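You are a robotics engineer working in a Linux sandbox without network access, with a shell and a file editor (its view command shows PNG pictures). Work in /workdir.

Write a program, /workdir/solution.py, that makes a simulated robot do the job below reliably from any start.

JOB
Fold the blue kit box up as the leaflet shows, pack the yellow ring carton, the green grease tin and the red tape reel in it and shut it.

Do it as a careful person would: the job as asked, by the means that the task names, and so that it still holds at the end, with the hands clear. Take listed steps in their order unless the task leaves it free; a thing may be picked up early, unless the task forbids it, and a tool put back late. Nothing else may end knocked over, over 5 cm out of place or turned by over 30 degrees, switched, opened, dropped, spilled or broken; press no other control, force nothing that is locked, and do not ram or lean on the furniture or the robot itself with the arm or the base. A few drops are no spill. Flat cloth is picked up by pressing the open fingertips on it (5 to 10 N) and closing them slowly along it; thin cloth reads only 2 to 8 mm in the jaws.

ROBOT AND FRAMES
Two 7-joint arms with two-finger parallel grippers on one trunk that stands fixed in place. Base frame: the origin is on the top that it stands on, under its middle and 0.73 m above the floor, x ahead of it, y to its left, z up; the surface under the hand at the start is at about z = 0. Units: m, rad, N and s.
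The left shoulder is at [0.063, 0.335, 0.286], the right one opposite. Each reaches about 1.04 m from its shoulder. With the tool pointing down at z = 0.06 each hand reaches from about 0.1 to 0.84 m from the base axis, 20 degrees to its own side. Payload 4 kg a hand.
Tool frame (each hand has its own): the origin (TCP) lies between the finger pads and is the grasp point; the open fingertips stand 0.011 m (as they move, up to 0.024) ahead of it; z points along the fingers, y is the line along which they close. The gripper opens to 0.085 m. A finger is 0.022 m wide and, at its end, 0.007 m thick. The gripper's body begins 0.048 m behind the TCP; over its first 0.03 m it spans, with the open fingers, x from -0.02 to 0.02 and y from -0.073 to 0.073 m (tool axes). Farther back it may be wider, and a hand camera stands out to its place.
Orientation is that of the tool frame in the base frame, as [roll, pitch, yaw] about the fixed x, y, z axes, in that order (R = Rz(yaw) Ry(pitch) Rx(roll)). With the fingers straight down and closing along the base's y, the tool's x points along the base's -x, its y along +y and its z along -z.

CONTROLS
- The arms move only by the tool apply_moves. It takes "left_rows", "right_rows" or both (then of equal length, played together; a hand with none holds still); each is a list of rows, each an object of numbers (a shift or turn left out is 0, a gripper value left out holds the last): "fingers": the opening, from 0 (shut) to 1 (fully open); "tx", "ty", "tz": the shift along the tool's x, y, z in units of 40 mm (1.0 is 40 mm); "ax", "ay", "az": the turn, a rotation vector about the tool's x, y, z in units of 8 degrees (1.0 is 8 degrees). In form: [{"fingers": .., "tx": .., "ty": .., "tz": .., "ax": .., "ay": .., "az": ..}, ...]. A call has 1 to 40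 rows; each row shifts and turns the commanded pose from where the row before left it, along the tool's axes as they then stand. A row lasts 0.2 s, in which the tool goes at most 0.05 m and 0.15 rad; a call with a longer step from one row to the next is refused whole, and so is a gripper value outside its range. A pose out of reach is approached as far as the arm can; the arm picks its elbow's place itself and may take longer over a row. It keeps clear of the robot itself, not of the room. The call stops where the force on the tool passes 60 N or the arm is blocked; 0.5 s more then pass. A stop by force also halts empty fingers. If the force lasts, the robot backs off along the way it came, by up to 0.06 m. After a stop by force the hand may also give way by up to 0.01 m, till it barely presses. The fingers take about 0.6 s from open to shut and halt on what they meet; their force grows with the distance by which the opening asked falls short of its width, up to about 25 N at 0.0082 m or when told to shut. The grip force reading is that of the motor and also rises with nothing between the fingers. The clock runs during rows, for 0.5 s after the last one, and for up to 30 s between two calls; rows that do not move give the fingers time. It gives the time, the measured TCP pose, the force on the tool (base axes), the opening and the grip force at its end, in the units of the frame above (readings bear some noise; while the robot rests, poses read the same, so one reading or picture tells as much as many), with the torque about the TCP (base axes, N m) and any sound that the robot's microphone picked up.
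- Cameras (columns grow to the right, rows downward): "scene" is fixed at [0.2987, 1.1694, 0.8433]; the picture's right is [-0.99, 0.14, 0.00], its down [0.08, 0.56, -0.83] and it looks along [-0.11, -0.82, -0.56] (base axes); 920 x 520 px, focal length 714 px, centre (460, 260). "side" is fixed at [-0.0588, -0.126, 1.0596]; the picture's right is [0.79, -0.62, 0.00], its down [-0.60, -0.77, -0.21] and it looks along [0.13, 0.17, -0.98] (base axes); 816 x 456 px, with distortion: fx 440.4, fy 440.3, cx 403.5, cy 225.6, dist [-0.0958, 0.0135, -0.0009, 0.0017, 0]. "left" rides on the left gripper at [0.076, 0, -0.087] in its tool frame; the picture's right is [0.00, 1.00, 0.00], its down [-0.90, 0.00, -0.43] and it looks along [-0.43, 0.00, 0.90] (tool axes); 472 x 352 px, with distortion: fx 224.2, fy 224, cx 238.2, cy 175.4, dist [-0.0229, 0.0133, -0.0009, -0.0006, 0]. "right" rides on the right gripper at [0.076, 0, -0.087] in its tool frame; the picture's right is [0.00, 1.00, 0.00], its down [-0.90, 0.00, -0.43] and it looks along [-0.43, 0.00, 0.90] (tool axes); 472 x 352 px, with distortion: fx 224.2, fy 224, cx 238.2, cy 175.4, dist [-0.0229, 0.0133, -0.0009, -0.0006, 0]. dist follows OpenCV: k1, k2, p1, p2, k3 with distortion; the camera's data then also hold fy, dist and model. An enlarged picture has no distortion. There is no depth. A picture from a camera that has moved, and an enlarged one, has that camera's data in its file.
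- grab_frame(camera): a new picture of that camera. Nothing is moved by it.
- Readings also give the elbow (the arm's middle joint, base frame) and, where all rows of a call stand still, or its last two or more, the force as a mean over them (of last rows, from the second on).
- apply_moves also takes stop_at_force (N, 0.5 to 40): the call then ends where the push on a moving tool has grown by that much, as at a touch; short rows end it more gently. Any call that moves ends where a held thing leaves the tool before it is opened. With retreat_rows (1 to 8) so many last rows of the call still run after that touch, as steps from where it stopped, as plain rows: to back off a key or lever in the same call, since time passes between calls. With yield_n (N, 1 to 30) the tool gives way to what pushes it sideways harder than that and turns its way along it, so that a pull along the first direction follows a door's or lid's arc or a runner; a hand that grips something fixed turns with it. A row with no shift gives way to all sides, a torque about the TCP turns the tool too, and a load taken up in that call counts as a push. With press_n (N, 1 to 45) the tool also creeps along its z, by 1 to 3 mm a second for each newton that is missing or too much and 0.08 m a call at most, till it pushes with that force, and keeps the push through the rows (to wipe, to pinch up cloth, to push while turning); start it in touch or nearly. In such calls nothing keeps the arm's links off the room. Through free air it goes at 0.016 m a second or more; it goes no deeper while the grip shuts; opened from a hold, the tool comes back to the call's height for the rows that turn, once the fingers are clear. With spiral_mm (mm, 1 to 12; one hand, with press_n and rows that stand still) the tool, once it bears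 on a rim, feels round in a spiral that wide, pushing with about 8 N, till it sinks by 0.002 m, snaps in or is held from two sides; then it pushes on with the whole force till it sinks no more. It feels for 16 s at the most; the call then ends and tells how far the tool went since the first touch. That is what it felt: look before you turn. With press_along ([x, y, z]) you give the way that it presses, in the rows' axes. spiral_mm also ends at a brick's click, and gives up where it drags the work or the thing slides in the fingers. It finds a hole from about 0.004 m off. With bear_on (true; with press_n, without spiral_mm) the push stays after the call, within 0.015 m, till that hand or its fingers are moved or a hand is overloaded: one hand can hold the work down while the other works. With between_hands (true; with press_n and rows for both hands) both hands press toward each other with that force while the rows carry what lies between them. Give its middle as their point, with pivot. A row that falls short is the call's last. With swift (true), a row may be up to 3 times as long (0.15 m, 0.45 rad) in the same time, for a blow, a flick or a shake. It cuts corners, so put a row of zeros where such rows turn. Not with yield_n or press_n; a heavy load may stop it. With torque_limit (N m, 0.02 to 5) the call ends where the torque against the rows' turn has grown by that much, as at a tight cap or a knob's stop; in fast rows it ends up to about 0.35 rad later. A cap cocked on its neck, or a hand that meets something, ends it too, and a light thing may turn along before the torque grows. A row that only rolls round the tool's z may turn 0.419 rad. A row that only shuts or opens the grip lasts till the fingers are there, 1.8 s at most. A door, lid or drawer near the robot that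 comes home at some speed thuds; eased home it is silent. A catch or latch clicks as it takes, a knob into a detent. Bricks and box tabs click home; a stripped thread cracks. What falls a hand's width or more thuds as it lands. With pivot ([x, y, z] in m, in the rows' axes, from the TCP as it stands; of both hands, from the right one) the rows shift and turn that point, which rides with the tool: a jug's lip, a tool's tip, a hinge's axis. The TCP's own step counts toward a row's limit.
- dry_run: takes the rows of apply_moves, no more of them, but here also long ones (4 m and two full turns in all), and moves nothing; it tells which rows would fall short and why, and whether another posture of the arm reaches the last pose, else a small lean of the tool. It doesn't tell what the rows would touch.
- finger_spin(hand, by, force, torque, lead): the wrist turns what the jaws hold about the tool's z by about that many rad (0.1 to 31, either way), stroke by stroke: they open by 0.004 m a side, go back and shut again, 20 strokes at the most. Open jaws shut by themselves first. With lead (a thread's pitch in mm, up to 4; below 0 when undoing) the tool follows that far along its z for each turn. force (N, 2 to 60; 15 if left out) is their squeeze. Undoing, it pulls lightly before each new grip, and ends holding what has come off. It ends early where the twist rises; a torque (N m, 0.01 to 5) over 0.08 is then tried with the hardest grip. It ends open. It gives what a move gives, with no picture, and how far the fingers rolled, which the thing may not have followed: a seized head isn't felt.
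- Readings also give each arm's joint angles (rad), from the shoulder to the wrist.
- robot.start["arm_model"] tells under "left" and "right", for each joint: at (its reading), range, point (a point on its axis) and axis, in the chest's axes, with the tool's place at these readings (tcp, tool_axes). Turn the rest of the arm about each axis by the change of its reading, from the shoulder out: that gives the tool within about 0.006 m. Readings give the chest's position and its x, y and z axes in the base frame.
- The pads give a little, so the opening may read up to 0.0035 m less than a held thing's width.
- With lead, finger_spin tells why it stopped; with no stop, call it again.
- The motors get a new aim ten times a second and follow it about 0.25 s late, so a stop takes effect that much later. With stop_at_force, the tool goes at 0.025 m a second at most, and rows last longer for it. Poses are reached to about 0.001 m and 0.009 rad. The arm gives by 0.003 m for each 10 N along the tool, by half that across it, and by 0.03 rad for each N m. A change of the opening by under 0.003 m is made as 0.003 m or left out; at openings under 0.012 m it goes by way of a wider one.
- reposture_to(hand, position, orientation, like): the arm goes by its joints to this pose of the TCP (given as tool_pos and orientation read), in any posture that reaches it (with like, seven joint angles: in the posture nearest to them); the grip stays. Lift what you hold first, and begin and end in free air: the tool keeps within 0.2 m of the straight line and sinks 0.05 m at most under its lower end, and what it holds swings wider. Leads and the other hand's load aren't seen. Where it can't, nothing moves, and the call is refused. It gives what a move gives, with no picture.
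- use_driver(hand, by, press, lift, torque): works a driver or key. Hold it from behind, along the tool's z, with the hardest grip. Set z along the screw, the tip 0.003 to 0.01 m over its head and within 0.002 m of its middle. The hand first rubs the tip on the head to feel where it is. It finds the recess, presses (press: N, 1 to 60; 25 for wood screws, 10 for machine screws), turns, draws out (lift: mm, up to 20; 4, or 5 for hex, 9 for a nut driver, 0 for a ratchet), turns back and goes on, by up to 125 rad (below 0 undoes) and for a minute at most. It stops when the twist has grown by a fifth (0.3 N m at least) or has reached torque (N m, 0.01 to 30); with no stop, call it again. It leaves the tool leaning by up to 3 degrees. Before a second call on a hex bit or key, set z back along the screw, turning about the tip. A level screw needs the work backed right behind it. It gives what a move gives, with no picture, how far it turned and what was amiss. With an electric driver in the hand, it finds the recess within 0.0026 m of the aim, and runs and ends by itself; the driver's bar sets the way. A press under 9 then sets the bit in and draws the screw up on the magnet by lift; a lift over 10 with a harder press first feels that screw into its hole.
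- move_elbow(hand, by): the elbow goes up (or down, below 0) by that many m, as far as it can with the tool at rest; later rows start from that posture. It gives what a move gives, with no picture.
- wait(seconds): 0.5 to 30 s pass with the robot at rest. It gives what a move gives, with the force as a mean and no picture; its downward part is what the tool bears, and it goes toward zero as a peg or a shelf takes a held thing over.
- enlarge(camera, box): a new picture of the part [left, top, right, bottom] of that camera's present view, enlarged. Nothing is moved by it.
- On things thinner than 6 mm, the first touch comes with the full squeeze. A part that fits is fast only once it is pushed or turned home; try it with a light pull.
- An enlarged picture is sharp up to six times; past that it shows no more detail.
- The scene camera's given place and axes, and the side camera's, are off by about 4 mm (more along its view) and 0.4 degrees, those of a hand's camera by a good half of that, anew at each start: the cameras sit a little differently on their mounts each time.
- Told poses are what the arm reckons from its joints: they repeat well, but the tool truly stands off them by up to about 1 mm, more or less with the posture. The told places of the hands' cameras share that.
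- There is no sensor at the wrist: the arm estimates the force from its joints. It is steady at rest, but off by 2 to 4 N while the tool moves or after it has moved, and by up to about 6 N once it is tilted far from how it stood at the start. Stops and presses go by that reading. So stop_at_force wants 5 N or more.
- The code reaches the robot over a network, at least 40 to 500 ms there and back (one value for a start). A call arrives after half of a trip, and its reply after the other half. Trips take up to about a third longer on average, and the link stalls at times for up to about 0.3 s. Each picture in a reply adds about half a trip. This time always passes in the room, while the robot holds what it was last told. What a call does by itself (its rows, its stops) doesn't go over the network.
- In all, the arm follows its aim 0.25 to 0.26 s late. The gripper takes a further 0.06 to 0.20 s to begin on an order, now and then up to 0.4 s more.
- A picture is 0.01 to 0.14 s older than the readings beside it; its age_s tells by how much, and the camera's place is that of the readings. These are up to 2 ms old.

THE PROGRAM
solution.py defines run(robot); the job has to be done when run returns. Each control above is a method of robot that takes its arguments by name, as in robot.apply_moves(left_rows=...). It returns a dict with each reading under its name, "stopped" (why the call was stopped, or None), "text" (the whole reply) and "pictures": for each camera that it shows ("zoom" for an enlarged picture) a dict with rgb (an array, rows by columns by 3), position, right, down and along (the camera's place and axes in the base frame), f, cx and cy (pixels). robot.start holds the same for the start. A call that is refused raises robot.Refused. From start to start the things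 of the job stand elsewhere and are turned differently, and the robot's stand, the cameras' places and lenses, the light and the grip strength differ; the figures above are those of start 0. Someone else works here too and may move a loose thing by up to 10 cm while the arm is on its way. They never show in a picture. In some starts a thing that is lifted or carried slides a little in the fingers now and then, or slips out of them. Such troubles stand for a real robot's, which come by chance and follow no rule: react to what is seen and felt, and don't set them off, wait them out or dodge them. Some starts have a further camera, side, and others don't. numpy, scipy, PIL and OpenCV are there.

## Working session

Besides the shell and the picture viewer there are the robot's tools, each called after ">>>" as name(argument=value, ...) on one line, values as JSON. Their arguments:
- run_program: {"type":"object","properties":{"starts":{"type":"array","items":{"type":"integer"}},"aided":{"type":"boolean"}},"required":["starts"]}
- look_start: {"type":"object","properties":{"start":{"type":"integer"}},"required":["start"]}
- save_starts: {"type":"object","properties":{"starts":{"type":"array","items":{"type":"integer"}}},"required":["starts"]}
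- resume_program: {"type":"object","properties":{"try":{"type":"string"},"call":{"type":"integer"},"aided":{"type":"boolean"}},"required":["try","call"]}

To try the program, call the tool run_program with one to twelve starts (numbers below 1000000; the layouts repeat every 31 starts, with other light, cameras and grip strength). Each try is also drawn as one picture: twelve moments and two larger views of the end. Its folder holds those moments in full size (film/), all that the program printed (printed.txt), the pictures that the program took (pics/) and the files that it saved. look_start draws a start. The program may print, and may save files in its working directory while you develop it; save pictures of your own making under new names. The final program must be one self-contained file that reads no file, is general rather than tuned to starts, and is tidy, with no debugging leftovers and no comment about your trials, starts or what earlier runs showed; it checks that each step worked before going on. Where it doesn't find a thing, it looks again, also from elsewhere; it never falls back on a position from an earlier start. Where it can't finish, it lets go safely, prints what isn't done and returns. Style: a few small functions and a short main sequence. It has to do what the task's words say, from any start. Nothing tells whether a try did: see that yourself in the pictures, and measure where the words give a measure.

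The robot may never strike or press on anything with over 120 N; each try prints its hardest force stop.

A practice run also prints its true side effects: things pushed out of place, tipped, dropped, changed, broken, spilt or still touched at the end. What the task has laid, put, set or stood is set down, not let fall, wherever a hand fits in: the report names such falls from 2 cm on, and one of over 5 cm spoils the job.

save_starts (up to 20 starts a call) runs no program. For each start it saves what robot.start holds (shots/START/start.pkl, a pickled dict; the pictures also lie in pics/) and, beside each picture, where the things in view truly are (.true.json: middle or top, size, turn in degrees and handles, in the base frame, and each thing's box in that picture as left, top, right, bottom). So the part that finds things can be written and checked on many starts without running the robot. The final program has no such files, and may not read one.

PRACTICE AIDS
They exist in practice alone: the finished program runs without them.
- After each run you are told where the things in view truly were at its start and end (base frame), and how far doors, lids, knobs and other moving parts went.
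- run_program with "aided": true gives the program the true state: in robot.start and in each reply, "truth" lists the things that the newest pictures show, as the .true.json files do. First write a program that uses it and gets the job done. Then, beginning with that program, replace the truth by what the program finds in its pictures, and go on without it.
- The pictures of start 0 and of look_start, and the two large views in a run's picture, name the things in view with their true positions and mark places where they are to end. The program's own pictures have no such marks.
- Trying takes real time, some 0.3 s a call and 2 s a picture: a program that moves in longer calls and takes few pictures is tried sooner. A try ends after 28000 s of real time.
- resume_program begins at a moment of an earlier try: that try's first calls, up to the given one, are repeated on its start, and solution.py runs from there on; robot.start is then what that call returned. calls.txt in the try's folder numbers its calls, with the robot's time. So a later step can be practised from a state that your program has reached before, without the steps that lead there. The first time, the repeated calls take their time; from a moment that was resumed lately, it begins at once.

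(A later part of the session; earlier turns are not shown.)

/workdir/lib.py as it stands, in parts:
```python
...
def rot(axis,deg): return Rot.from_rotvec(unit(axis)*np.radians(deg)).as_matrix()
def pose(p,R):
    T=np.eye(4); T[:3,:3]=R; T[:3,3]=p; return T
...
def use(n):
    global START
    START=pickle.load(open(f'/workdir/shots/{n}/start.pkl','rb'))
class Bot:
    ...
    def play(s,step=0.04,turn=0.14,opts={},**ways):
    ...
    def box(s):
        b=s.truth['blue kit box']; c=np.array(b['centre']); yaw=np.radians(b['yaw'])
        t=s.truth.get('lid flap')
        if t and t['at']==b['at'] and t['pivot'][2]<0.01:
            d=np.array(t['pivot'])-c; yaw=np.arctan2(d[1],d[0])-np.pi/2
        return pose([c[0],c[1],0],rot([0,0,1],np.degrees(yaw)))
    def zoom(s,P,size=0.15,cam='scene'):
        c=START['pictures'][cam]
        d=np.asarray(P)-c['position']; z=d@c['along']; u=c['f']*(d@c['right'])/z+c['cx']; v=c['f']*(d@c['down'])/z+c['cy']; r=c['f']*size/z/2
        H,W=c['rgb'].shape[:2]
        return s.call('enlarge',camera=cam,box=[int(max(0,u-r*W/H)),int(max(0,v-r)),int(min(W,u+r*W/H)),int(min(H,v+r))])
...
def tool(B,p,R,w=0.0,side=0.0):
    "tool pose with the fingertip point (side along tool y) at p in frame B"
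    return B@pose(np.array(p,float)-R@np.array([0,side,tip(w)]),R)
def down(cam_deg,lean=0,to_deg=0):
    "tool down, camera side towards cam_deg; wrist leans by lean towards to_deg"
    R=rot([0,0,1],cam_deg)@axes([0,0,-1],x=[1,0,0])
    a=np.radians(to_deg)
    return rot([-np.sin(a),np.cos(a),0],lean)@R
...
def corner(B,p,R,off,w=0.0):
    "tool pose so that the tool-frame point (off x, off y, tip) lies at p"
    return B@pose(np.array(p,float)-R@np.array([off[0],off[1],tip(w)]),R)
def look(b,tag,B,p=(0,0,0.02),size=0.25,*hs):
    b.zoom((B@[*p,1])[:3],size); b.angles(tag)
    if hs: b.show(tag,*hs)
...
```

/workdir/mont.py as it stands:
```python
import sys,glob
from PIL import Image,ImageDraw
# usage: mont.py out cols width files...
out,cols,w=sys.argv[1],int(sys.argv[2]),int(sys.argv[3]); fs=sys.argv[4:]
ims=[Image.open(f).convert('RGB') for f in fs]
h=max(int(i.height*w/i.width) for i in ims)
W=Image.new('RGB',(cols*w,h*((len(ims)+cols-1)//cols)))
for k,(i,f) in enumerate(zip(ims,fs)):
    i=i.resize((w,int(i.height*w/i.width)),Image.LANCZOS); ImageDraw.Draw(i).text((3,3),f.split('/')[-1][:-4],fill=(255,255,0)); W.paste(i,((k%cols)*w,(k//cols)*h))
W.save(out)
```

>>> resume_program(try="027_start8", call=107, aided=true)

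```text
start 8: the program ran to its end; ended at 238 s after 38 calls; force stops 0; side effects: kit box is still touched; picture: runs/035_start8/film.png
truly, at the start (base frame, m): blue kit box middle [0.214, 0.049, 0.002], turned -172.0 degrees; yellow ring carton middle [0.186, 0.325, 0.009], turned 36.0 degrees; blue kit box inside top [0.214, 0.047, 0.003], turned -172.0 degrees; green grease tin middle [0.176, -0.363, 0.009], turned 133.0 degrees; red tape reel middle [0.038, -0.222, 0.009], turned 64.0 degrees; leaflet middle [0.511, -0.101, 0.133], turned -90.0 degrees; blue kit box left lid wing middle [0.332, -0.137, 0.002], turned to 0.0 degrees (shut 90.0, open 0.0); blue kit box lid flap middle [0.253, -0.237, 0.002], turned to 0.0 degrees (shut 90.0, open 0.0); blue kit box lid middle [0.241, -0.147, 0.002], turned to 0.0 degrees (shut 90.0, open 0.0); blue kit box left front ear middle [0.3, 0.164, 0.002], turned to 0.0 degrees (shut 90.0, open 0.0); blue kit box left side middle [0.314, 0.063, 0.002], turned to 0.0 degrees (shut 90.0, open 0.0); blue kit box left back ear middle [0.327, -0.037, 0.002], turned to 0.0 degrees (shut 90.0, open 0.0); blue kit box front wall middle [0.2, 0.149, 0.002], turned to -0.0 degrees (shut 90.0, open 0.0); blue kit box wall top middle [0.197, 0.172, 0.002], turned to 0.0 degrees (shut 90.0, open 0.0); blue kit box inner wall middle [0.194, 0.194, 0.002], turned to 0.0 degrees (shut 90.0, open 0.0); blue kit box right lid wing middle [0.15, -0.162, 0.002], turned to 0.0 degrees (shut 90.0, open 0.0)
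truly, at the end (base frame, m): blue kit box middle [0.26, 0.018, 0.001], turned -176.0 degrees; yellow ring carton middle [0.186, 0.325, 0.009], turned 36.0 degrees; blue kit box inside top [0.26, 0.016, 0.003], turned -176.0 degrees; green grease tin middle [0.176, -0.363, 0.009], turned 133.0 degrees; red tape reel middle [0.038, -0.222, 0.009], turned 64.0 degrees; blue kit box back wall middle [0.267, -0.083, 0.002], turned to 0.3 degrees (shut 90.0, open 0.0); blue kit box left back ear middle [0.326, -0.056, 0.023], turned to 90.0 degrees (shut 90.0, open 0.0); blue kit box right back ear middle [0.205, -0.066, 0.022], turned to 86.9 degrees (shut 90.0, open 0.0); blue kit box inner wall middle [0.251, 0.137, 0.042], turned to 9.9 degrees (shut 90.0, open 0.0); blue kit box left side middle [0.343, 0.023, 0.021], turned to 84.9 degrees (shut 90.0, open 0.0); blue kit box right side middle [0.177, 0.012, 0.021], turned to 86.0 degrees (shut 90.0, open 0.0); blue kit box wall top middle [0.251, 0.136, 0.02], turned to 55.4 degrees (shut 90.0, open 0.0); blue kit box left front ear middle [0.313, 0.1, 0.023], turned to 89.0 degrees (shut 90.0, open 0.0); blue kit box front wall middle [0.253, 0.117, 0.009], turned to 22.1 degrees (shut 90.0, open 0.0); blue kit box right front ear middle [0.196, 0.092, 0.023], turned to 87.8 degrees (shut 90.0, open 0.0); blue kit box lid middle [0.274, -0.179, 0.002], turned to -0.3 degrees (shut 90.0, open 0.0)
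truly, parts that move: blue kit box left lid wing turns from 90 (shut) to 0 (open) degrees: 0 at the start, 0 to 0 on the way, 0 at the end; blue kit box lid flap turns from 90 (shut) to 0 (open) degrees: 0 at the start, 0 to 0 on the way, 0 at the end; blue kit box lid turns from 90 (shut) to 0 (open) degrees: 0 at the start, -0.3 to 0 on the way, -0.3 at the end; blue kit box left front ear turns from 90 (shut) to 0 (open) degrees: 0 at the start, 0 to 120.6 on the way, 89 at the end; blue kit box left side turns from 90 (shut) to 0 (open) degrees: 0 at the start, 0 to 85.8 on the way, 84.9 at the end; blue kit box left back ear turns from 90 (shut) to 0 (open) degrees: 0 at the start, 0 to 90 on the way, 90 at the end; blue kit box front wall turns from 90 (shut) to 0 (open) degrees: -0 at the start, -0.1 to 51.1 on the way, 22.1 at the end; blue kit box wall top turns from 90 (shut) to 0 (open) degrees: 0 at the start, 0 to 108.2 on the way, 55.4 at the end
cmd restored (188.5, (0.3616, 0.0846, 0.095), (0.2623, -0.0194, 0.0283)) (188.5, (0.3615, 0.0847, 0.095), (0.2623, -0.0191, 0.0282))
[7] free lbe=90 rbe=87 lfe=89 ls=85 rs=86 rfe=88 wt=4 iw=8 ([0.259, 0.017, 0.001], -176.0, 0)
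    l e [-0.1 -0.6  1.3] F [0.7 0.1 0. ] w 0.0605 g 0.1
[9] (36, 55) fw=31 wt=30 iw=26 
    l e [-0.3  1.   1.2] F [-2.3  3.2  3.1] w 0.0616 g 2.9
[11] (35, 24) fw=20 wt=44 iw=23 
    l e [-0.6  2.8  2. ] F [-0.4  6.2  6.3] w 0.0627 g 5.5
[13] (0, 30) lfe=121 rfe=120 fw=51 wt=105 iw=10 
    l e [-0.7  5.5  4.5] F [-3.  10.9 15.9] w 0.0647 g 10.2
[15] free lfe=89 rfe=88 fw=24 wt=56 ([0.26, 0.017, 0.001], -176.0, 0)
    l e [ 0.4 -0.3  1.2] F [-0.5 -2.1 -1.1] w 0.0605 g 0.0
[18] low lfe=110 rfe=108 fw=51 wt=108 iw=5 
    l e [-0.5  6.3  6.7] F [ 0.4 15.9 21.1] w 0.0 g 15.5
[20] mid lfe=89 rfe=88 fw=40 wt=90 iw=15 
    l e [ 0.3 -1.   1.1] F [-0.2 -0.7  0.7] w 0.0 g 20.2
[22] closed fw=26 wt=59 iw=10 
    l e [-0.1 -1.2  0.4] F [-0.5 -0.4  0.2] w 0.0 g 20.4
[24] (-18, 50, 36)  
    l e [ 0.5 -0.5  0.8] F [ 0.5 -2.4  0.6] w 0.0356 g 0.1
[26] (-24, 41, 36)  
    l e [ 0.3 -0.7  0.7] F [-0.7 -1.7 -0.9] w 0.0356 g 0.1
[28] (-24, 32, 30)  
    l e [-0.1 -0.8  1.3] F [-2.  -1.8 -0.4] w 0.0297 g 0.1
[30] (-21, 24, 24)  
    l e [-0.2 -0.8  0.9] F [-0.5 -0.6  0.8] w 0.0235 g 0.1
[32] (-15, 18, 17)  
    l e [0.1 0.  0.7] F [-1.6 -2.3  0.8] w 0.0176 g 0.1
[34] (-7.5, 14, 0) fw=23 wt=57 
    l e [ 0.3 -0.7  1.2] F [-0.1 -0.7  1. ] w 0.0 g 19.9
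[36] open wt=55 ([0.26, 0.018, 0.001], -176.0, 0)
    l e [-0.2 -0.9  1.3] F [ 0.   0.3 -0.6] w 0.0221 g 0.1
[38] out  
    l e [ 0.4 -0.5  1.4] F [ 0.3 -1.6 -0.3] w 0.0221 g 0.1
```

```bash
cd /workdir && cat > exp/e18.py <<'EOF'
def front3(b,h,B,cam,roll):
    Hf=B@pose([0,-0.0816,0],rot([0,0,1],-90))
    see=lambda t:look(b,t,Hf,(0.02,0,0.04),0.16,h)
    def O(x,z,w=60,tl=4,inner=False,cmd=None):
        R=rot([1,0,0],roll)@down(90*cam,tl,0); sg=np.sign((R@[0,1,0])[0]); low=-np.sign(R[2,0])*0.011
        return (corner(Hf,[x/1000,0,z/1000],R,(low,sg*w/2000*(-1 if inner else 1)),w/1000),w/1000 if cmd is None else cmd)
    go=lambda P,step=0.006:b.play(**{h:[O(*p) for p in P]},step=step)
    go([(90,70),(90,12)],0.04); go([(90,2),(90,-1.5),(72,-1.5)],0.005)
    go([(72-43*(1-np.cos(t))-min(1,t/0.26),43*np.sin(t)*0.88-1) for t in np.radians(range(5,41,5))])
    go([(90,25),(90,0)],0.012); see('free')
    for P in (((79,0),(76.5,10),(70.5,22),(62,34),(52.5,44),(42,53)),((25,63),(7,68,50),(-10,67,40),(-25,63,30)),((-30,58,30),(-32,50,30),(-33,40,30))):
        go(P,0.008); see(P[-1])
    go([(-33,40,w) for w in(22,14,6,0,0)]); see('closed')
    go([(-33,40,0,-4,True)]+[(-33,40,w,-4,True) for w in(8,16,24,32,42,42)]); see('opened')
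    for P in (((-32,38,42,6),(-31,36,36,6)),((-29,29,31,4),(-25,24,26,2)),((-20,19,21,0),(-14,15,15,-1)),((-8,13,10,-2),(-8,13,9,-2))):
        r=go([(*p,True,0.0 if p[2]<10 else None) for p in P for _ in (0,1)],0.004); see(P[-1])
        if 'lick' in r['text']: print(r['text'][:200])
    go([(-15,15,22,0,True)]*3); see('open')
    go([(-15,80,22,0,True)],0.03); see('out')
def run(robot):
    use(8)
    b=Bot(robot); b.zoom([0.25,0.0,0],0.3); B=b.box(); h='left'
    b.play(left=[tool(B,[0.0,-0.17,0.1],down(180,5,180))])
    front3(b,h,B,-1,12)
EOF
./mk exp/e18.py
```

```text
(no output)
```

>>> resume_program(try="027_start8", call=107, aided=true)

```text
start 8: the program ran to its end; ended at 228 s after 29 calls; force stops 0; side effects: kit box is still touched; picture: runs/036_start8/film.png
truly, at the start (base frame, m): blue kit box middle [0.214, 0.049, 0.002], turned -172.0 degrees; yellow ring carton middle [0.186, 0.325, 0.009], turned 36.0 degrees; blue kit box inside top [0.214, 0.047, 0.003], turned -172.0 degrees; green grease tin middle [0.176, -0.363, 0.009], turned 133.0 degrees; red tape reel middle [0.038, -0.222, 0.009], turned 64.0 degrees; leaflet middle [0.511, -0.101, 0.133], turned -90.0 degrees; blue kit box left lid wing middle [0.332, -0.137, 0.002], turned to 0.0 degrees (shut 90.0, open 0.0); blue kit box lid flap middle [0.253, -0.237, 0.002], turned to 0.0 degrees (shut 90.0, open 0.0); blue kit box lid middle [0.241, -0.147, 0.002], turned to 0.0 degrees (shut 90.0, open 0.0); blue kit box left front ear middle [0.3, 0.164, 0.002], turned to 0.0 degrees (shut 90.0, open 0.0); blue kit box left side middle [0.314, 0.063, 0.002], turned to 0.0 degrees (shut 90.0, open 0.0); blue kit box left back ear middle [0.327, -0.037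, 0.002], turned to 0.0 degrees (shut 90.0, open 0.0); blue kit box front wall middle [0.2, 0.149, 0.002], turned to -0.0 degrees (shut 90.0, open 0.0); blue kit box wall top middle [0.197, 0.172, 0.002], turned to 0.0 degrees (shut 90.0, open 0.0); blue kit box inner wall middle [0.194, 0.194, 0.002], turned to 0.0 degrees (shut 90.0, open 0.0); blue kit box right lid wing middle [0.15, -0.162, 0.002], turned to 0.0 degrees (shut 90.0, open 0.0)
truly, at the end (base frame, m): blue kit box middle [0.26, 0.017, 0.001], turned -176.0 degrees; yellow ring carton middle [0.186, 0.325, 0.009], turned 36.0 degrees; blue kit box inside top [0.26, 0.016, 0.003], turned -176.0 degrees; green grease tin middle [0.176, -0.363, 0.009], turned 133.0 degrees; red tape reel middle [0.038, -0.222, 0.009], turned 64.0 degrees; blue kit box inner wall middle [0.253, 0.117, 0.044], turned to 11.2 degrees (shut 90.0, open 0.0); blue kit box back wall middle [0.267, -0.084, 0.002], turned to 0.3 degrees (shut 90.0, open 0.0); blue kit box left back ear middle [0.328, -0.056, 0.025], turned to 90.0 degrees (shut 90.0, open 0.0); blue kit box right back ear middle [0.202, -0.066, 0.025], turned to 87.0 degrees (shut 90.0, open 0.0); blue kit box wall top middle [0.252, 0.13, 0.026], turned to 83.7 degrees (shut 90.0, open 0.0); blue kit box left side middle [0.345, 0.023, 0.021], turned to 78.9 degrees (shut 90.0, open 0.0); blue kit box right side middle [0.175, 0.011, 0.021], turned to 79.4 degrees (shut 90.0, open 0.0); blue kit box front wall middle [0.253, 0.115, 0.012], turned to 32.8 degrees (shut 90.0, open 0.0); blue kit box right front ear middle [0.193, 0.092, 0.025], turned to 87.8 degrees (shut 90.0, open 0.0); blue kit box left front ear middle [0.315, 0.1, 0.025], turned to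 89.0 degrees (shut 90.0, open 0.0); blue kit box lid middle [0.273, -0.179, 0.002], turned to -0.3 degrees (shut 90.0, open 0.0)
truly, parts that move: blue kit box left lid wing turns from 90 (shut) to 0 (open) degrees: 0 at the start, 0 to 0 on the way, 0 at the end; blue kit box lid flap turns from 90 (shut) to 0 (open) degrees: 0 at the start, 0 to 0 on the way, 0 at the end; blue kit box lid turns from 90 (shut) to 0 (open) degrees: 0 at the start, -0.3 to 0 on the way, -0.3 at the end; blue kit box left front ear turns from 90 (shut) to 0 (open) degrees: 0 at the start, 0 to 128.7 on the way, 89 at the end; blue kit box left side turns from 90 (shut) to 0 (open) degrees: 0 at the start, 0 to 87.3 on the way, 78.9 at the end; blue kit box left back ear turns from 90 (shut) to 0 (open) degrees: 0 at the start, 0 to 90 on the way, 90 at the end; blue kit box front wall turns from 90 (shut) to 0 (open) degrees: -0 at the start, -0.1 to 90.7 on the way, 32.8 at the end; blue kit box wall top turns from 90 (shut) to 0 (open) degrees: 0 at the start, 0 to 145.4 on the way, 83.7 at the end
cmd restored (188.5, (0.3616, 0.0846, 0.095), (0.2623, -0.0194, 0.0283)) (188.5, (0.3615, 0.0847, 0.095), (0.2623, -0.0191, 0.0282))
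[7] free lbe=90 rbe=87 lfe=89 ls=85 rs=86 rfe=88 wt=4 iw=8 ([0.259, 0.017, 0.001], -176.0, 0)
    l e [-0.1 -0.6  1.3] F [0.7 0.1 0. ] w 0.0605 g 0.1
[9] (42, 53) fw=29 wt=24 iw=26 
    l e [-0.5  1.2  1.1] F [-2.8  3.4  3.2] w 0.0616 g 2.7
[11] (-25, 63, 30) lfe=91 rfe=90 fw=91 iw=21 
    l e [0.4 0.5 1.5] F [0.8 0.2 3.3] w 0.0305 g 1.8
[13] (-33, 40, 30) lfe=95 rs=87 wt=64 iw=25 
    l e [ 0.3 -0.6  4.4] F [-2.6  1.3  8.9] w 0.0305 g 0.1
[15] closed lfe=92 fw=87 wt=73 iw=23 ([0.26, 0.017, 0.001], -176.0, 0)
    l e [ 0.3 -1.5  2.1] F [ 0.4 -5.   1.2] w 0.0 g 18.5
[17] opened lfe=86 rs=86 rfe=87 fw=35 wt=85 iw=20 
    l e [ 0.  -0.9  2.1] F [ 1.  -1.3  4.4] w 0.0423 g 0.3
[19] (-31, 36, 36, 6) lfe=95 ls=87 rs=87 rfe=94 fw=30 wt=105 
    l e [ 1.1 -0.1  3.5] F [0.2 1.7 8.3] w 0.0372 g 1.2
[21] (-25, 24, 26, 2) fw=29 wt=112 iw=13 
    l e [ 0.4  2.6 11.3] F [-2.6  5.4 29.4] w 0.0288 g 5.5
[23] (-14, 15, 15, -1) lfe=128 ls=82 rs=83 rfe=129 fw=23 wt=143 iw=20 
    l e [0.3 0.  1.7] F [-1.7 -0.3  2.9] w 0.016 g 1.2
[25] (-8, 13, 9, -2) ls=81 rs=82 wt=145 iw=19 
    l e [ 0.3 -0.4  2.1] F [-0.5 -1.7  2.7] w 0.0 g 20.0
[27] open lfe=119 ls=80 rs=80 rfe=120 fw=17 
    l e [ 0.3 -0.   1.2] F [ 0.1 -1.2  2. ] w 0.0221 g 0.1
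[29] out lfe=89 rfe=88 fw=33 wt=84 iw=11 
    l e [ 0.2 -0.3  1.1] F [-0.5 -2.4  1.3] w 0.0221 g 0.1
```

```bash
cd /workdir && python - <<'EOF'
s=open('exp/e18.py').read()
a=s.index("    go([(90,70)"); b=s.index("    for P in (((-32,38")
s=s[:a]+"    go([(-30,46,0,-6,True)]+[(-30,46,w,-6,True) for w in(8,16,24,32,42,42)]); see('opened')\n"+s[b:]
s=s.replace("((-32,38,42,6),(-31,36,36,6))","((-30,44,42,8),(-30,39,40,8),(-30,36,34,8))")
s=s.replace("    b.play(left=[tool(B,[0.0,-0.17,0.1],down(180,5,180))])\n","")
open('exp/e19.py','w').write(s)
EOF
./mk exp/e19.py; sed -n 119,123p runs/036_start8/calls.txt
```

```text
119 209.9 s apply_moves
120 210.1 s enlarge
121 212.0 s apply_moves
122 212.3 s enlarge
123 214.6 s apply_moves
```

>>> resume_program(try="036_start8", call=121, aided=true)

```text
start 8: the program ran to its end; ended at 229 s after 15 calls; force stops 0; side effects: kit box is still touched; picture: runs/037_start8/film.png
truly, at the start (base frame, m): blue kit box middle [0.214, 0.049, 0.002], turned -172.0 degrees; yellow ring carton middle [0.186, 0.325, 0.009], turned 36.0 degrees; blue kit box inside top [0.214, 0.047, 0.003], turned -172.0 degrees; green grease tin middle [0.176, -0.363, 0.009], turned 133.0 degrees; red tape reel middle [0.038, -0.222, 0.009], turned 64.0 degrees; leaflet middle [0.511, -0.101, 0.133], turned -90.0 degrees; blue kit box left lid wing middle [0.332, -0.137, 0.002], turned to 0.0 degrees (shut 90.0, open 0.0); blue kit box lid flap middle [0.253, -0.237, 0.002], turned to 0.0 degrees (shut 90.0, open 0.0); blue kit box lid middle [0.241, -0.147, 0.002], turned to 0.0 degrees (shut 90.0, open 0.0); blue kit box left front ear middle [0.3, 0.164, 0.002], turned to 0.0 degrees (shut 90.0, open 0.0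); blue kit box left side middle [0.314, 0.063, 0.002], turned to 0.0 degrees (shut 90.0, open 0.0); blue kit box left back ear middle [0.327, -0.037, 0.002], turned to 0.0 degrees (shut 90.0, open 0.0); blue kit box front wall middle [0.2, 0.149, 0.002], turned to -0.0 degrees (shut 90.0, open 0.0); blue kit box wall top middle [0.197, 0.172, 0.002], turned to 0.0 degrees (shut 90.0, open 0.0); blue kit box inner wall middle [0.194, 0.194, 0.002], turned to 0.0 degrees (shut 90.0, open 0.0); blue kit box right lid wing middle [0.15, -0.162, 0.002], turned to 0.0 degrees (shut 90.0, open 0.0)
truly, at the end (base frame, m): blue kit box middle [0.26, 0.018, 0.001], turned -176.0 degrees; yellow ring carton middle [0.186, 0.325, 0.009], turned 36.0 degrees; blue kit box inside top [0.26, 0.016, 0.003], turned -176.0 degrees; green grease tin middle [0.176, -0.363, 0.009], turned 133.0 degrees; red tape reel middle [0.038, -0.222, 0.009], turned 64.0 degrees; blue kit box inner wall middle [0.253, 0.107, 0.051], turned to 30.1 degrees (shut 90.0, open 0.0); blue kit box back wall middle [0.267, -0.083, 0.002], turned to 0.5 degrees (shut 90.0, open 0.0); blue kit box left back ear middle [0.326, -0.056, 0.023], turned to 90.0 degrees (shut 90.0, open 0.0); blue kit box right back ear middle [0.205, -0.065, 0.022], turned to 86.9 degrees (shut 90.0, open 0.0); blue kit box wall top middle [0.252, 0.122, 0.036], turned to 56.7 degrees (shut 90.0, open 0.0); blue kit box left side middle [0.343, 0.024, 0.021], turned to 84.9 degrees (shut 90.0, open 0.0); blue kit box front wall middle [0.253, 0.112, 0.017], turned to 52.1 degrees (shut 90.0, open 0.0); blue kit box right side middle [0.177, 0.012, 0.021], turned to 86.1 degrees (shut 90.0, open 0.0); blue kit box right front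 ear middle [0.196, 0.093, 0.023], turned to 87.8 degrees (shut 90.0, open 0.0); blue kit box left front ear middle [0.313, 0.101, 0.023], turned to 88.9 degrees (shut 90.0, open 0.0); blue kit box lid middle [0.273, -0.179, 0.002], turned to -0.5 degrees (shut 90.0, open 0.0)
truly, parts that move: blue kit box left lid wing turns from 90 (shut) to 0 (open) degrees: 0 at the start, 0 to 0 on the way, 0 at the end; blue kit box lid flap turns from 90 (shut) to 0 (open) degrees: 0 at the start, 0 to 0 on the way, 0 at the end; blue kit box lid turns from 90 (shut) to 0 (open) degrees: 0 at the start, -0.5 to 0 on the way, -0.5 at the end; blue kit box left front ear turns from 90 (shut) to 0 (open) degrees: 0 at the start, 0 to 94.9 on the way, 88.9 at the end; blue kit box left side turns from 90 (shut) to 0 (open) degrees: 0 at the start, 0 to 90.6 on the way, 84.9 at the end; blue kit box left back ear turns from 90 (shut) to 0 (open) degrees: 0 at the start, 0 to 90 on the way, 90 at the end; blue kit box front wall turns from 90 (shut) to 0 (open) degrees: -0 at the start, -0.1 to 90.8 on the way, 52.1 at the end; blue kit box wall top turns from 90 (shut) to 0 (open) degrees: 0 at the start, 0 to 98 on the way, 56.7 at the end
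cmd restored (212.0, (0.2501, 0.0673, 0.068), (0.2628, -0.0206, 0.0283)) (212.0, (0.25, 0.0671, 0.068), (0.2627, -0.0204, 0.0282))
[3] opened iw=20 wt=71 fw=83 lbe=90 rbe=87 rfe=89 lfe=89 ls=85 rs=86 ([0.26, 0.017, 0.001], -176.0, 0)
    l e [ 0.4 -0.5  1.9] F [ 0.1 -4.   4.1] w 0.0423 g 0.3
[5] (-30, 36, 34, 8) iw=23 wt=79 fw=86 rfe=92 lfe=93 ls=86 
    l e [ 0.3 -0.2  2.5] F [-0.7 -0.4  3. ] w 0.0353 g 3.4
[7] (-25, 24, 26, 2) iw=24 wt=98 fw=91 rfe=94 lfe=94 ls=91 rs=91 
    l e [ 0.1 -0.2  3. ] F [-2.  -0.5  8.1] w 0.0277 g 3.7
[9] (-14, 15, 15, -1) iw=55 rfe=92 lfe=92 ([0.26, 0.018, 0.001], -176.0, 0)
    l e [ 0.1 -0.6  5.9] F [ 1.2 -2.  12.7] w 0.0179 g 7.7
[11] (-8, 13, 9, -2) rfe=90 lfe=90 
    l e [ 0.3 -3.1  7.8] F [-0.7 -5.6 17. ] w 0.0179 g 24.6
[13] open fw=90 
    l e [ 0.5 -2.   2.4] F [-1.5 -6.   3.5] w 0.0227 g 1.9
[15] out iw=30 wt=57 fw=52 rfe=88 lfe=89 ls=85 rs=86 
    l e [-0.2 -0.3  1.1] F [0.3 0.3 1.5] w 0.0221 g 0.1
```

```bash
cd /workdir && python mont.py v/m.png 2 900 $(ls runs/037_start8/pics/*.png | head -7|tail -4)
```

```text
(no output)
```

View /workdir/v/m.png

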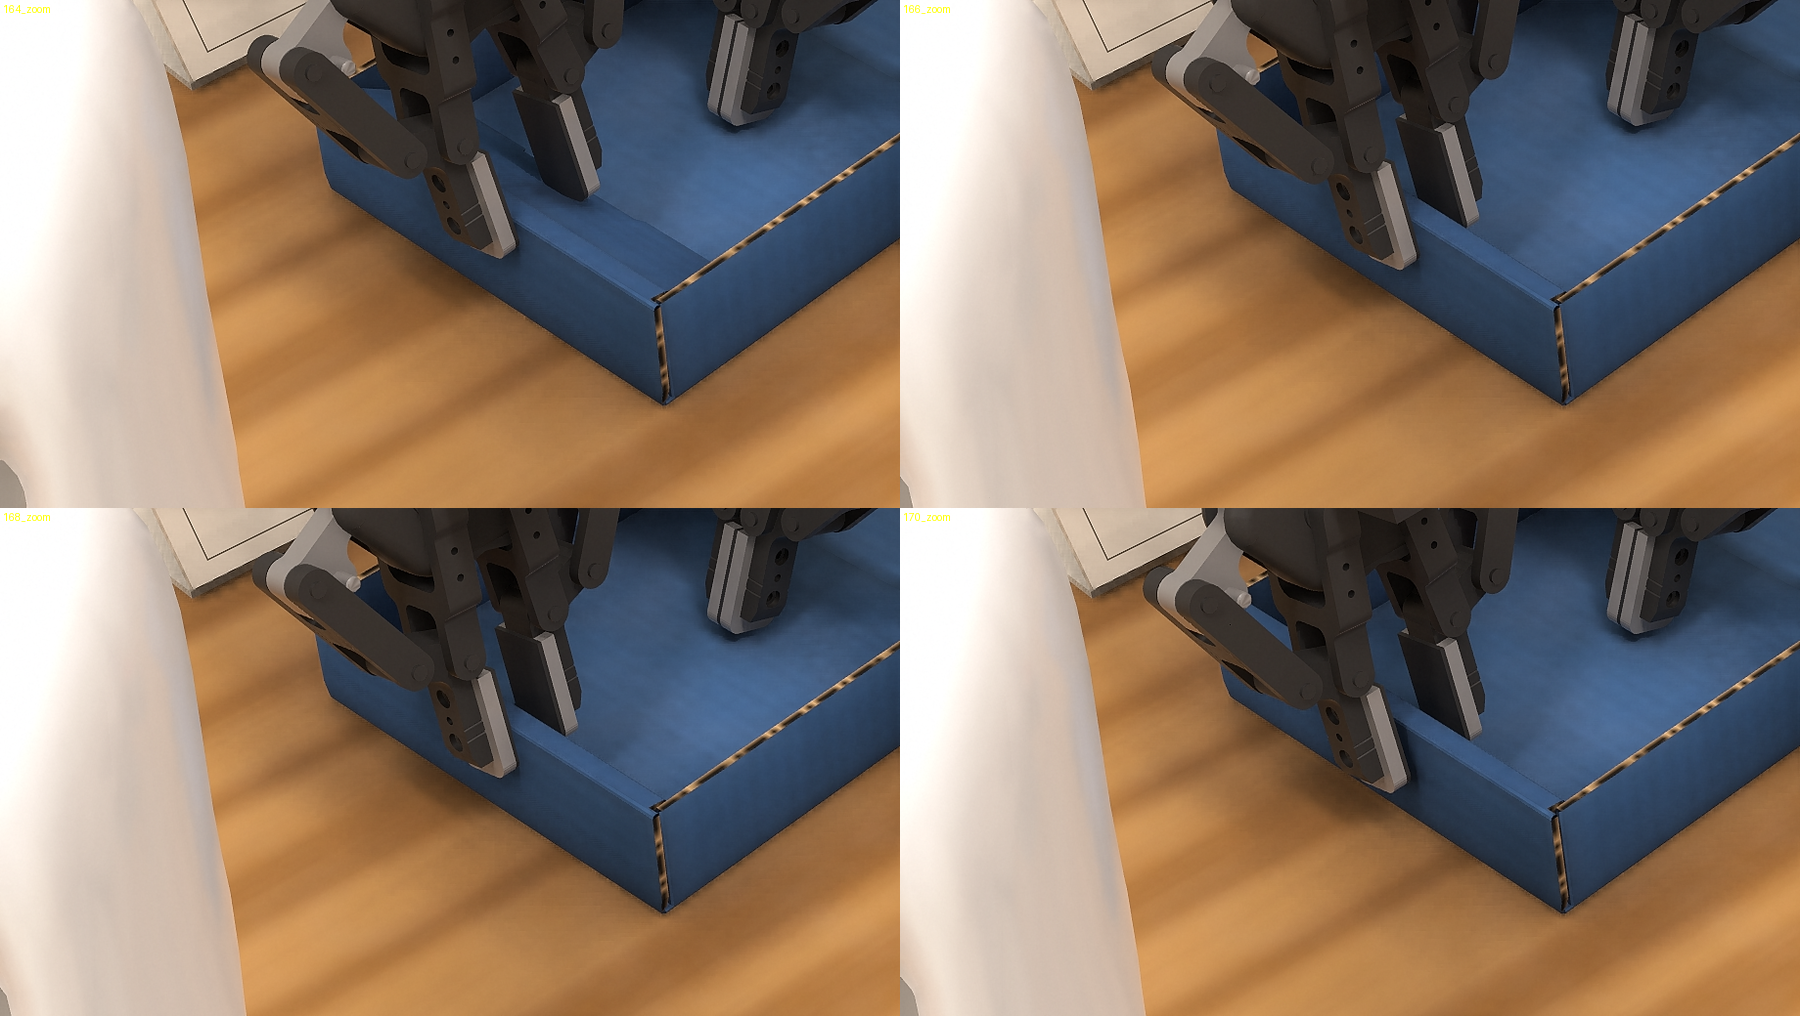

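```bash
cd /workdir && python - <<'EOF'
s=open('exp/e19.py').read()
a=s.index("    go([(-30,46,0,-6"); b=s.index("        r=go(")
s=s[:a]+"    for P in (((-21,21,22,0),(-17,21,18,0)),((-13,22,14,0),),((-8,23,9,0),),((-8,27,9,0),),((-8,18,9,0),)):\n"+s[b:]
open('exp/e20.py','w').write(s)
EOF
./mk exp/e20.py; sed -n 125,128p runs/037_start8/calls.txt
```

```text
125 217.8 s apply_moves
126 218.1 s enlarge
127 220.2 s apply_moves
128 220.4 s enlarge
```

>>> resume_program(try="037_start8", call=127, aided=true)

```text
start 8: the program ran to its end; ended at 235 s after 15 calls; force stops 0; side effects: kit box is still touched; picture: runs/038_start8/film.png
truly, at the start (base frame, m): blue kit box middle [0.214, 0.049, 0.002], turned -172.0 degrees; yellow ring carton middle [0.186, 0.325, 0.009], turned 36.0 degrees; blue kit box inside top [0.214, 0.047, 0.003], turned -172.0 degrees; green grease tin middle [0.176, -0.363, 0.009], turned 133.0 degrees; red tape reel middle [0.038, -0.222, 0.009], turned 64.0 degrees; leaflet middle [0.511, -0.101, 0.133], turned -90.0 degrees; blue kit box left lid wing middle [0.332, -0.137, 0.002], turned to 0.0 degrees (shut 90.0, open 0.0); blue kit box lid flap middle [0.253, -0.237, 0.002], turned to 0.0 degrees (shut 90.0, open 0.0); blue kit box lid middle [0.241, -0.147, 0.002], turned to 0.0 degrees (shut 90.0, open 0.0); blue kit box left front ear middle [0.3, 0.164, 0.002], turned to 0.0 degrees (shut 90.0, open 0.0); blue kit box left side middle [0.314, 0.063, 0.002], turned to 0.0 degrees (shut 90.0, open 0.0); blue kit box left back ear middle [0.327, -0.037, 0.002], turned to 0.0 degrees (shut 90.0, open 0.0); blue kit box front wall middle [0.2, 0.149, 0.002], turned to -0.0 degrees (shut 90.0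, open 0.0); blue kit box wall top middle [0.197, 0.172, 0.002], turned to 0.0 degrees (shut 90.0, open 0.0); blue kit box inner wall middle [0.194, 0.194, 0.002], turned to 0.0 degrees (shut 90.0, open 0.0); blue kit box right lid wing middle [0.15, -0.162, 0.002], turned to 0.0 degrees (shut 90.0, open 0.0)
truly, at the end (base frame, m): blue kit box middle [0.259, 0.018, 0.001], turned -176.0 degrees; yellow ring carton middle [0.186, 0.325, 0.009], turned 36.0 degrees; blue kit box inside top [0.26, 0.016, 0.003], turned -176.0 degrees; green grease tin middle [0.176, -0.363, 0.009], turned 133.0 degrees; red tape reel middle [0.038, -0.222, 0.009], turned 64.0 degrees; blue kit box inner wall middle [0.253, 0.106, 0.051], turned to 32.2 degrees (shut 90.0, open 0.0); blue kit box back wall middle [0.267, -0.083, 0.002], turned to 0.5 degrees (shut 90.0, open 0.0); blue kit box left back ear middle [0.326, -0.055, 0.023], turned to 90.0 degrees (shut 90.0, open 0.0); blue kit box right back ear middle [0.205, -0.065, 0.022], turned to 86.9 degrees (shut 90.0, open 0.0); blue kit box wall top middle [0.252, 0.122, 0.036], turned to 56.9 degrees (shut 90.0, open 0.0); blue kit box left side middle [0.343, 0.024, 0.021], turned to 84.9 degrees (shut 90.0, open 0.0); blue kit box front wall middle [0.253, 0.112, 0.017], turned to 52.1 degrees (shut 90.0, open 0.0); blue kit box right side middle [0.177, 0.012, 0.021], turned to 86.1 degrees (shut 90.0, open 0.0); blue kit box right front ear middle [0.195, 0.093, 0.023], turned to 87.8 degrees (shut 90.0, open 0.0); blue kit box left front ear middle [0.313, 0.101, 0.023], turned to 88.8 degrees (shut 90.0, open 0.0); blue kit box lid middle [0.274, -0.179, 0.002], turned to -0.5 degrees (shut 90.0, open 0.0)
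truly, parts that move: blue kit box left lid wing turns from 90 (shut) to 0 (open) degrees: 0 at the start, 0 to 0 on the way, 0 at the end; blue kit box lid flap turns from 90 (shut) to 0 (open) degrees: 0 at the start, 0 to 0 on the way, 0 at the end; blue kit box lid turns from 90 (shut) to 0 (open) degrees: 0 at the start, -0.5 to 0 on the way, -0.5 at the end; blue kit box left front ear turns from 90 (shut) to 0 (open) degrees: 0 at the start, 0 to 93.9 on the way, 88.8 at the end; blue kit box left side turns from 90 (shut) to 0 (open) degrees: 0 at the start, 0 to 90.6 on the way, 84.9 at the end; blue kit box left back ear turns from 90 (shut) to 0 (open) degrees: 0 at the start, 0 to 90 on the way, 90 at the end; blue kit box front wall turns from 90 (shut) to 0 (open) degrees: -0 at the start, -0 to 90.8 on the way, 52.1 at the end; blue kit box wall top turns from 90 (shut) to 0 (open) degrees: 0 at the start, 0 to 98.2 on the way, 56.9 at the end
cmd restored (220.2, (0.2493, 0.0866, 0.0523), (0.2628, -0.0202, 0.0282)) (220.2, (0.2492, 0.0866, 0.0524), (0.2628, -0.0202, 0.0282))
[3] (-17, 21, 18, 0) wt=98 iw=40 fw=91 lfe=92 lbe=90 rbe=87 ls=91 rs=91 rfe=92 ([0.26, 0.018, 0.001], -176.0, 0)
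    l e [ 0.1 -0.9  4. ] F [-0.4 -3.8  6.9] w 0.0213 g 6.7
[5] (-13, 22, 14, 0) iw=51 lfe=90 rfe=90 
    l e [ 0.1 -0.9  2.6] F [ 0.6 -3.9  5.3] w 0.0171 g 7.1
[7] (-8, 23, 9, 0) iw=58 fw=89 
    l e [ 0.3 -1.5  1.7] F [-1.8 -4.1  1.9] w 0.0157 g 22.6
[9] (-8, 27, 9, 0)  ([0.26, 0.018, 0.002], -176.0, 0)
    l e [ 0.1 -1.1 -1.8] F [-0.7 -4.5 -7.6] w 0.0157 g 23.4
[11] (-8, 18, 9, 0)  ([0.259, 0.018, 0.001], -176.0, 0)
    l e [-0.2 -0.6  7. ] F [-2.8 -0.3 13. ] w 0.0157 g 22.5
[13] open iw=57 
    l e [ 0.1 -1.3  2.6] F [-0.9 -4.5  4.2] w 0.0227 g 1.1
[15] out wt=57 iw=32 fw=52 lfe=89 ls=85 rs=86 rfe=88 
    l e [-0.4 -0.1  1. ] F [ 1.1 -1.7  0.3] w 0.0224 g 0.2
```

```bash
cd /workdir && python - <<'EOF'
s=open('exp/e20.py').read()
s=s.replace("(((-21,21,22,0),(-17,21,18,0)),((-13,22,14,0),),((-8,23,9,0),),((-8,27,9,0),),((-8,18,9,0),))","(((-27,15,28,0),(-26,8,27,0)),((-20,9,21,0),),((-15,10,16,0),),((-8,10,9,0),),((-8,10,9,8),))")
open('exp/e20.py','w').write(s)
EOF
./mk exp/e20.py
```

```text
(no output)
```

>>> resume_program(try="037_start8", call=127, aided=true)

```text
start 8: the program ran to its end; ended at 235 s after 15 calls; force stops 0; side effects: kit box is still touched; picture: runs/039_start8/film.png
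truly, at the start (base frame, m): blue kit box middle [0.214, 0.049, 0.002], turned -172.0 degrees; yellow ring carton middle [0.186, 0.325, 0.009], turned 36.0 degrees; blue kit box inside top [0.214, 0.047, 0.003], turned -172.0 degrees; green grease tin middle [0.176, -0.363, 0.009], turned 133.0 degrees; red tape reel middle [0.038, -0.222, 0.009], turned 64.0 degrees; leaflet middle [0.511, -0.101, 0.133], turned -90.0 degrees; blue kit box left lid wing middle [0.332, -0.137, 0.002], turned to 0.0 degrees (shut 90.0, open 0.0); blue kit box lid flap middle [0.253, -0.237, 0.002], turned to 0.0 degrees (shut 90.0, open 0.0); blue kit box lid middle [0.241, -0.147, 0.002], turned to 0.0 degrees (shut 90.0, open 0.0); blue kit box left front ear middle [0.3, 0.164, 0.002], turned to 0.0 degrees (shut 90.0, open 0.0); blue kit box left side middle [0.314, 0.063, 0.002], turned to 0.0 degrees (shut 90.0, open 0.0); blue kit box left back ear middle [0.327, -0.037, 0.002], turned to 0.0 degrees (shut 90.0, open 0.0); blue kit box front wall middle [0.2, 0.149, 0.002], turned to -0.0 degrees (shut 90.0, open 0.0); blue kit box wall top middle [0.197, 0.172, 0.002], turned to 0.0 degrees (shut 90.0, open 0.0); blue kit box inner wall middle [0.194, 0.194, 0.002], turned to 0.0 degrees (shut 90.0, open 0.0); blue kit box right lid wing middle [0.15, -0.162, 0.002], turned to 0.0 degrees (shut 90.0, open 0.0)
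truly, at the end (base frame, m): blue kit box middle [0.26, 0.019, 0.001], turned -176.0 degrees; yellow ring carton middle [0.186, 0.325, 0.009], turned 36.0 degrees; blue kit box inside top [0.26, 0.017, 0.003], turned -176.0 degrees; green grease tin middle [0.176, -0.363, 0.009], turned 133.0 degrees; red tape reel middle [0.038, -0.222, 0.009], turned 64.0 degrees; blue kit box inner wall middle [0.253, 0.104, 0.047], turned to 45.7 degrees (shut 90.0, open 0.0); blue kit box back wall middle [0.267, -0.082, 0.002], turned to 0.5 degrees (shut 90.0, open 0.0); blue kit box left back ear middle [0.326, -0.055, 0.023], turned to 90.0 degrees (shut 90.0, open 0.0); blue kit box right back ear middle [0.205, -0.065, 0.022], turned to 86.9 degrees (shut 90.0, open 0.0); blue kit box wall top middle [0.252, 0.123, 0.036], turned to 56.2 degrees (shut 90.0, open 0.0); blue kit box left side middle [0.343, 0.025, 0.021], turned to 84.9 degrees (shut 90.0, open 0.0); blue kit box front wall middle [0.253, 0.112, 0.017], turned to 52.1 degrees (shut 90.0, open 0.0); blue kit box right side middle [0.177, 0.013, 0.021], turned to 86.1 degrees (shut 90.0, open 0.0); blue kit box right front ear middle [0.195, 0.093, 0.023], turned to 87.8 degrees (shut 90.0, open 0.0); blue kit box left front ear middle [0.313, 0.101, 0.023], turned to 88.8 degrees (shut 90.0, open 0.0); blue kit box lid middle [0.274, -0.178, 0.002], turned to -0.5 degrees (shut 90.0, open 0.0)
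truly, parts that move: blue kit box left lid wing turns from 90 (shut) to 0 (open) degrees: 0 at the start, 0 to 0 on the way, 0 at the end; blue kit box lid flap turns from 90 (shut) to 0 (open) degrees: 0 at the start, 0 to 0 on the way, 0 at the end; blue kit box lid turns from 90 (shut) to 0 (open) degrees: 0 at the start, -0.5 to 0 on the way, -0.5 at the end; blue kit box left front ear turns from 90 (shut) to 0 (open) degrees: 0 at the start, 0 to 93.9 on the way, 88.8 at the end; blue kit box left side turns from 90 (shut) to 0 (open) degrees: 0 at the start, 0 to 90.6 on the way, 84.9 at the end; blue kit box left back ear turns from 90 (shut) to 0 (open) degrees: 0 at the start, 0 to 90 on the way, 90 at the end; blue kit box front wall turns from 90 (shut) to 0 (open) degrees: -0 at the start, -0 to 90.8 on the way, 52.1 at the end; blue kit box wall top turns from 90 (shut) to 0 (open) degrees: 0 at the start, 0 to 98.3 on the way, 56.2 at the end
cmd restored (220.2, (0.2493, 0.0866, 0.0523), (0.2628, -0.0202, 0.0282)) (220.2, (0.2492, 0.0866, 0.0524), (0.2628, -0.0202, 0.0282))
[3] (-26, 8, 27, 0) wt=98 iw=48 fw=91 rfe=93 lfe=93 lbe=90 rbe=87 ls=91 rs=91 ([0.26, 0.018, 0.001], -176.0, 0)
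    l e [0.3 0.6 3.3] F [ 2.6 -2.   8. ] w 0.0272 g 2.8
[5] (-20, 9, 21, 0) iw=56 rfe=91 lfe=91 
    l e [ 0.3 -0.3  1.6] F [ 1.  -2.6  3.8] w 0.0232 g 3.6
[7] (-15, 10, 16, 0) wt=97 iw=60 fw=88 rfe=90 lfe=90 
    l e [ 0.3 -1.3  0.6] F [ 0.7 -4.6 -0.2] w 0.0216 g 14.8
[9] (-8, 10, 9, 0) wt=91 iw=69 
    l e [ 0.7 -3.3  1. ] F [ 0.4 -9.3 -2. ] w 0.0204 g 21.1
[11] (-8, 10, 9, 8) wt=79 iw=88 ls=89 rs=90 
    l e [ 0.4 -1.7  1.9] F [ 1.6 -4.9  1.1] w 0.0165 g 24.6
[13] open iw=79 fw=87 ([0.26, 0.019, 0.001], -176.0, 0)
    l e [-0.4 -0.9  0.9] F [-1.5 -2.9 -0.3] w 0.0227 g 1.5
[15] out wt=56 iw=46 fw=52 rfe=88 ls=85 rs=86 
    l e [-0.5  0.3  0.9] F [-0.7  0.3 -0.4] w 0.0221 g 0.0
```

```bash
cd /workdir && python - <<'EOF'
s=open('exp/e20.py').read()
s=s.replace("(((-27,15,28,0),(-26,8,27,0)),((-20,9,21,0),),((-15,10,16,0),),((-8,10,9,0),),((-8,10,9,8),))","[((-8,10,9,t),) for t in (-8,4,-8,4,-8,0)]")
s=s.replace("r['text'][:200]","[l for l in r['text'].split('\\n') if 'lick' in l]")
open('exp/e21.py','w').write(s)
EOF
./mk exp/e21.py; sed -n 135,138p runs/039_start8/calls.txt
```

```text
135 228.1 s apply_moves
136 228.3 s enlarge
137 230.2 s apply_moves
138 230.5 s enlarge
```

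>>> resume_program(try="039_start8", call=137, aided=true)

```text
start 8: the program ran to its end; ended at 247 s after 17 calls; force stops 0; side effects: kit box is still touched; picture: runs/040_start8/film.png
truly, at the start (base frame, m): blue kit box middle [0.214, 0.049, 0.002], turned -172.0 degrees; yellow ring carton middle [0.186, 0.325, 0.009], turned 36.0 degrees; blue kit box inside top [0.214, 0.047, 0.003], turned -172.0 degrees; green grease tin middle [0.176, -0.363, 0.009], turned 133.0 degrees; red tape reel middle [0.038, -0.222, 0.009], turned 64.0 degrees; leaflet middle [0.511, -0.101, 0.133], turned -90.0 degrees; blue kit box left lid wing middle [0.332, -0.137, 0.002], turned to 0.0 degrees (shut 90.0, open 0.0); blue kit box lid flap middle [0.253, -0.237, 0.002], turned to 0.0 degrees (shut 90.0, open 0.0); blue kit box lid middle [0.241, -0.147, 0.002], turned to 0.0 degrees (shut 90.0, open 0.0); blue kit box left front ear middle [0.3, 0.164, 0.002], turned to 0.0 degrees (shut 90.0, open 0.0); blue kit box left side middle [0.314, 0.063, 0.002], turned to 0.0 degrees (shut 90.0, open 0.0); blue kit box left back ear middle [0.327, -0.037, 0.002], turned to 0.0 degrees (shut 90.0, open 0.0); blue kit box front wall middle [0.2, 0.149, 0.002], turned to -0.0 degrees (shut 90.0, open 0.0); blue kit box wall top middle [0.197, 0.172, 0.002], turned to 0.0 degrees (shut 90.0, open 0.0); blue kit box inner wall middle [0.194, 0.194, 0.002], turned to 0.0 degrees (shut 90.0, open 0.0); blue kit box right lid wing middle [0.15, -0.162, 0.002], turned to 0.0 degrees (shut 90.0, open 0.0)
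truly, at the end (base frame, m): blue kit box middle [0.259, 0.019, 0.001], turned -176.0 degrees; yellow ring carton middle [0.186, 0.325, 0.009], turned 36.0 degrees; blue kit box inside top [0.26, 0.017, 0.003], turned -176.0 degrees; green grease tin middle [0.176, -0.363, 0.009], turned 133.0 degrees; red tape reel middle [0.038, -0.222, 0.009], turned 64.0 degrees; blue kit box wall top middle [0.254, 0.097, 0.041], turned to 80.1 degrees (shut 90.0, open 0.0); blue kit box back wall middle [0.267, -0.082, 0.002], turned to 0.4 degrees (shut 90.0, open 0.0); blue kit box left back ear middle [0.325, -0.055, 0.021], turned to 89.9 degrees (shut 90.0, open 0.0); blue kit box right back ear middle [0.206, -0.065, 0.021], turned to 86.9 degrees (shut 90.0, open 0.0); blue kit box inner wall middle [0.254, 0.093, 0.023], turned to 98.7 degrees (shut 90.0, open 0.0); blue kit box front wall middle [0.253, 0.1, 0.021], turned to 89.3 degrees (shut 90.0, open 0.0); blue kit box left side middle [0.341, 0.025, 0.021], turned to 88.5 degrees (shut 90.0, open 0.0); blue kit box right side middle [0.178, 0.013, 0.021], turned to 88.6 degrees (shut 90.0, open 0.0); blue kit box right front ear middle [0.196, 0.093, 0.022], turned to 89.5 degrees (shut 90.0, open 0.0); blue kit box left front ear middle [0.311, 0.101, 0.022], turned to 89.5 degrees (shut 90.0, open 0.0); blue kit box lid middle [0.274, -0.178, 0.002], turned to -0.4 degrees (shut 90.0, open 0.0)
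truly, parts that move: blue kit box left lid wing turns from 90 (shut) to 0 (open) degrees: 0 at the start, 0 to 0 on the way, 0 at the end; blue kit box lid flap turns from 90 (shut) to 0 (open) degrees: 0 at the start, 0 to 0 on the way, 0 at the end; blue kit box lid turns from 90 (shut) to 0 (open) degrees: 0 at the start, -0.4 to 0 on the way, -0.4 at the end; blue kit box left front ear turns from 90 (shut) to 0 (open) degrees: 0 at the start, 0 to 93.9 on the way, 89.5 at the end; blue kit box left side turns from 90 (shut) to 0 (open) degrees: 0 at the start, 0 to 90.6 on the way, 88.5 at the end; blue kit box left back ear turns from 90 (shut) to 0 (open) degrees: 0 at the start, 0 to 90 on the way, 89.9 at the end; blue kit box front wall turns from 90 (shut) to 0 (open) degrees: -0 at the start, -0 to 90.8 on the way, 89.3 at the end; blue kit box wall top turns from 90 (shut) to 0 (open) degrees: 0 at the start, 0 to 98.3 on the way, 80.1 at the end
cmd restored (230.2, (0.2489, 0.0962, 0.0373), (0.2628, -0.0195, 0.028)) (230.2, (0.2487, 0.0963, 0.0372), (0.2628, -0.0192, 0.0282))
[3] (-8, 10, 9, -8) wt=71 iw=109 fw=91 rfe=90 lfe=90 lbe=90 rbe=87 ls=88 rs=89 ([0.26, 0.019, 0.001], -176.0, 0)
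    l e [0.2 2.3 3.2] F [0.6 1.9 6.1] w 0.012 g 22.0
[5] (-8, 10, 9, 4) wt=72 iw=107 
    l e [ 0.5 -0.2  3. ] F [ 1.8 -0.7  8.9] w 0.0104 g 24.5
[7] (-8, 10, 9, -8) wt=80 iw=101 
    l e [0.1 2.2 1.6] F [1.1 2.9 0.7] w 0.012 g 24.6
['heard: click, click']
[9] (-8, 10, 9, 4) fw=89 ([0.259, 0.019, 0.001], -176.0, 0)
    l e [ 0.4 -0.1  2.2] F [ 3.5 -2.3  2.3] w 0.0104 g 25.1
[11] (-8, 10, 9, -8) fw=91 
    l e [-0.2  2.4  1. ] F [3.3 4.5 0.9] w 0.012 g 24.7
[13] (-8, 10, 9, 0)  
    l e [0.  0.7 1. ] F [ 4.7 -0.6 -1.2] w 0.0095 g 24.7
[15] open iw=99 fw=89 
    l e [-0.5 -0.3  0.4] F [ 0.2 -1.9 -1.1] w 0.0224 g 0.1
[17] out  
    l e [-0.7 -0.1  1.4] F [-0.9 -1.7 -0.7] w 0.0224 g 0.1
```

```bash
cd /workdir && cat exp/e9.py exp/e12.py; tail -3 runs/040_start8/calls.txt
```

```text
def run(robot):
    use(25)
    b=Bot(robot); B=b.box()
    b.play(right=[up(b.cmd['right'],0.10)])
    out=[]
    for y in (-0.09,0.06,0.21):
        p=(B@[0,y,0,1])[:3]
        r=b.zoom(p,0.28,'side'); out.append(r['pictures']['zoom'])
    pickle.dump((B,out),open('z.pkl','wb'))
def run(robot):
    use(8)
    b=Bot(robot); b.zoom([0.25,0.0,0],0.3); B=b.box(); h='left'
    over(b,h,B,1,-0.025,-1); over(b,h,B,-1,-0.025,1)
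    release(b,'right',0.01)
    hold(b,'right',B,(0,0.075),down(90,25,90),0.004,0.03)
    ear(b,'left',B,1,-1,tilt(270,6,12),dbg=True)
    ear(b,'left',B,-1,-1,tilt(270,-6,0),dbg=True)
    release(b,'right',0.08)
    b.play(right=[tool(B,[0.02,0.15,0.09],down(90,10,180))])
    hold(b,'left',B,(0,-0.04),down(270,20,240),0.004)
    ear(b,'right',B,1,1,tilt(90,6,-8))
    ear(b,'right',B,-1,1,tilt(90,-6,0))
    release(b,'left',0.08)
    b.play(left=[tool(B,[0.0,-0.17,0.1],down(180,5,180))])
    look(b,'end',B,(0,0,0),0.3)
    hold(b,'right',b.box(),(0,0.03),down(90,20,90),0.010)
152 245.0 s enlarge
153 246.5 s apply_moves
154 246.8 s enlarge
```

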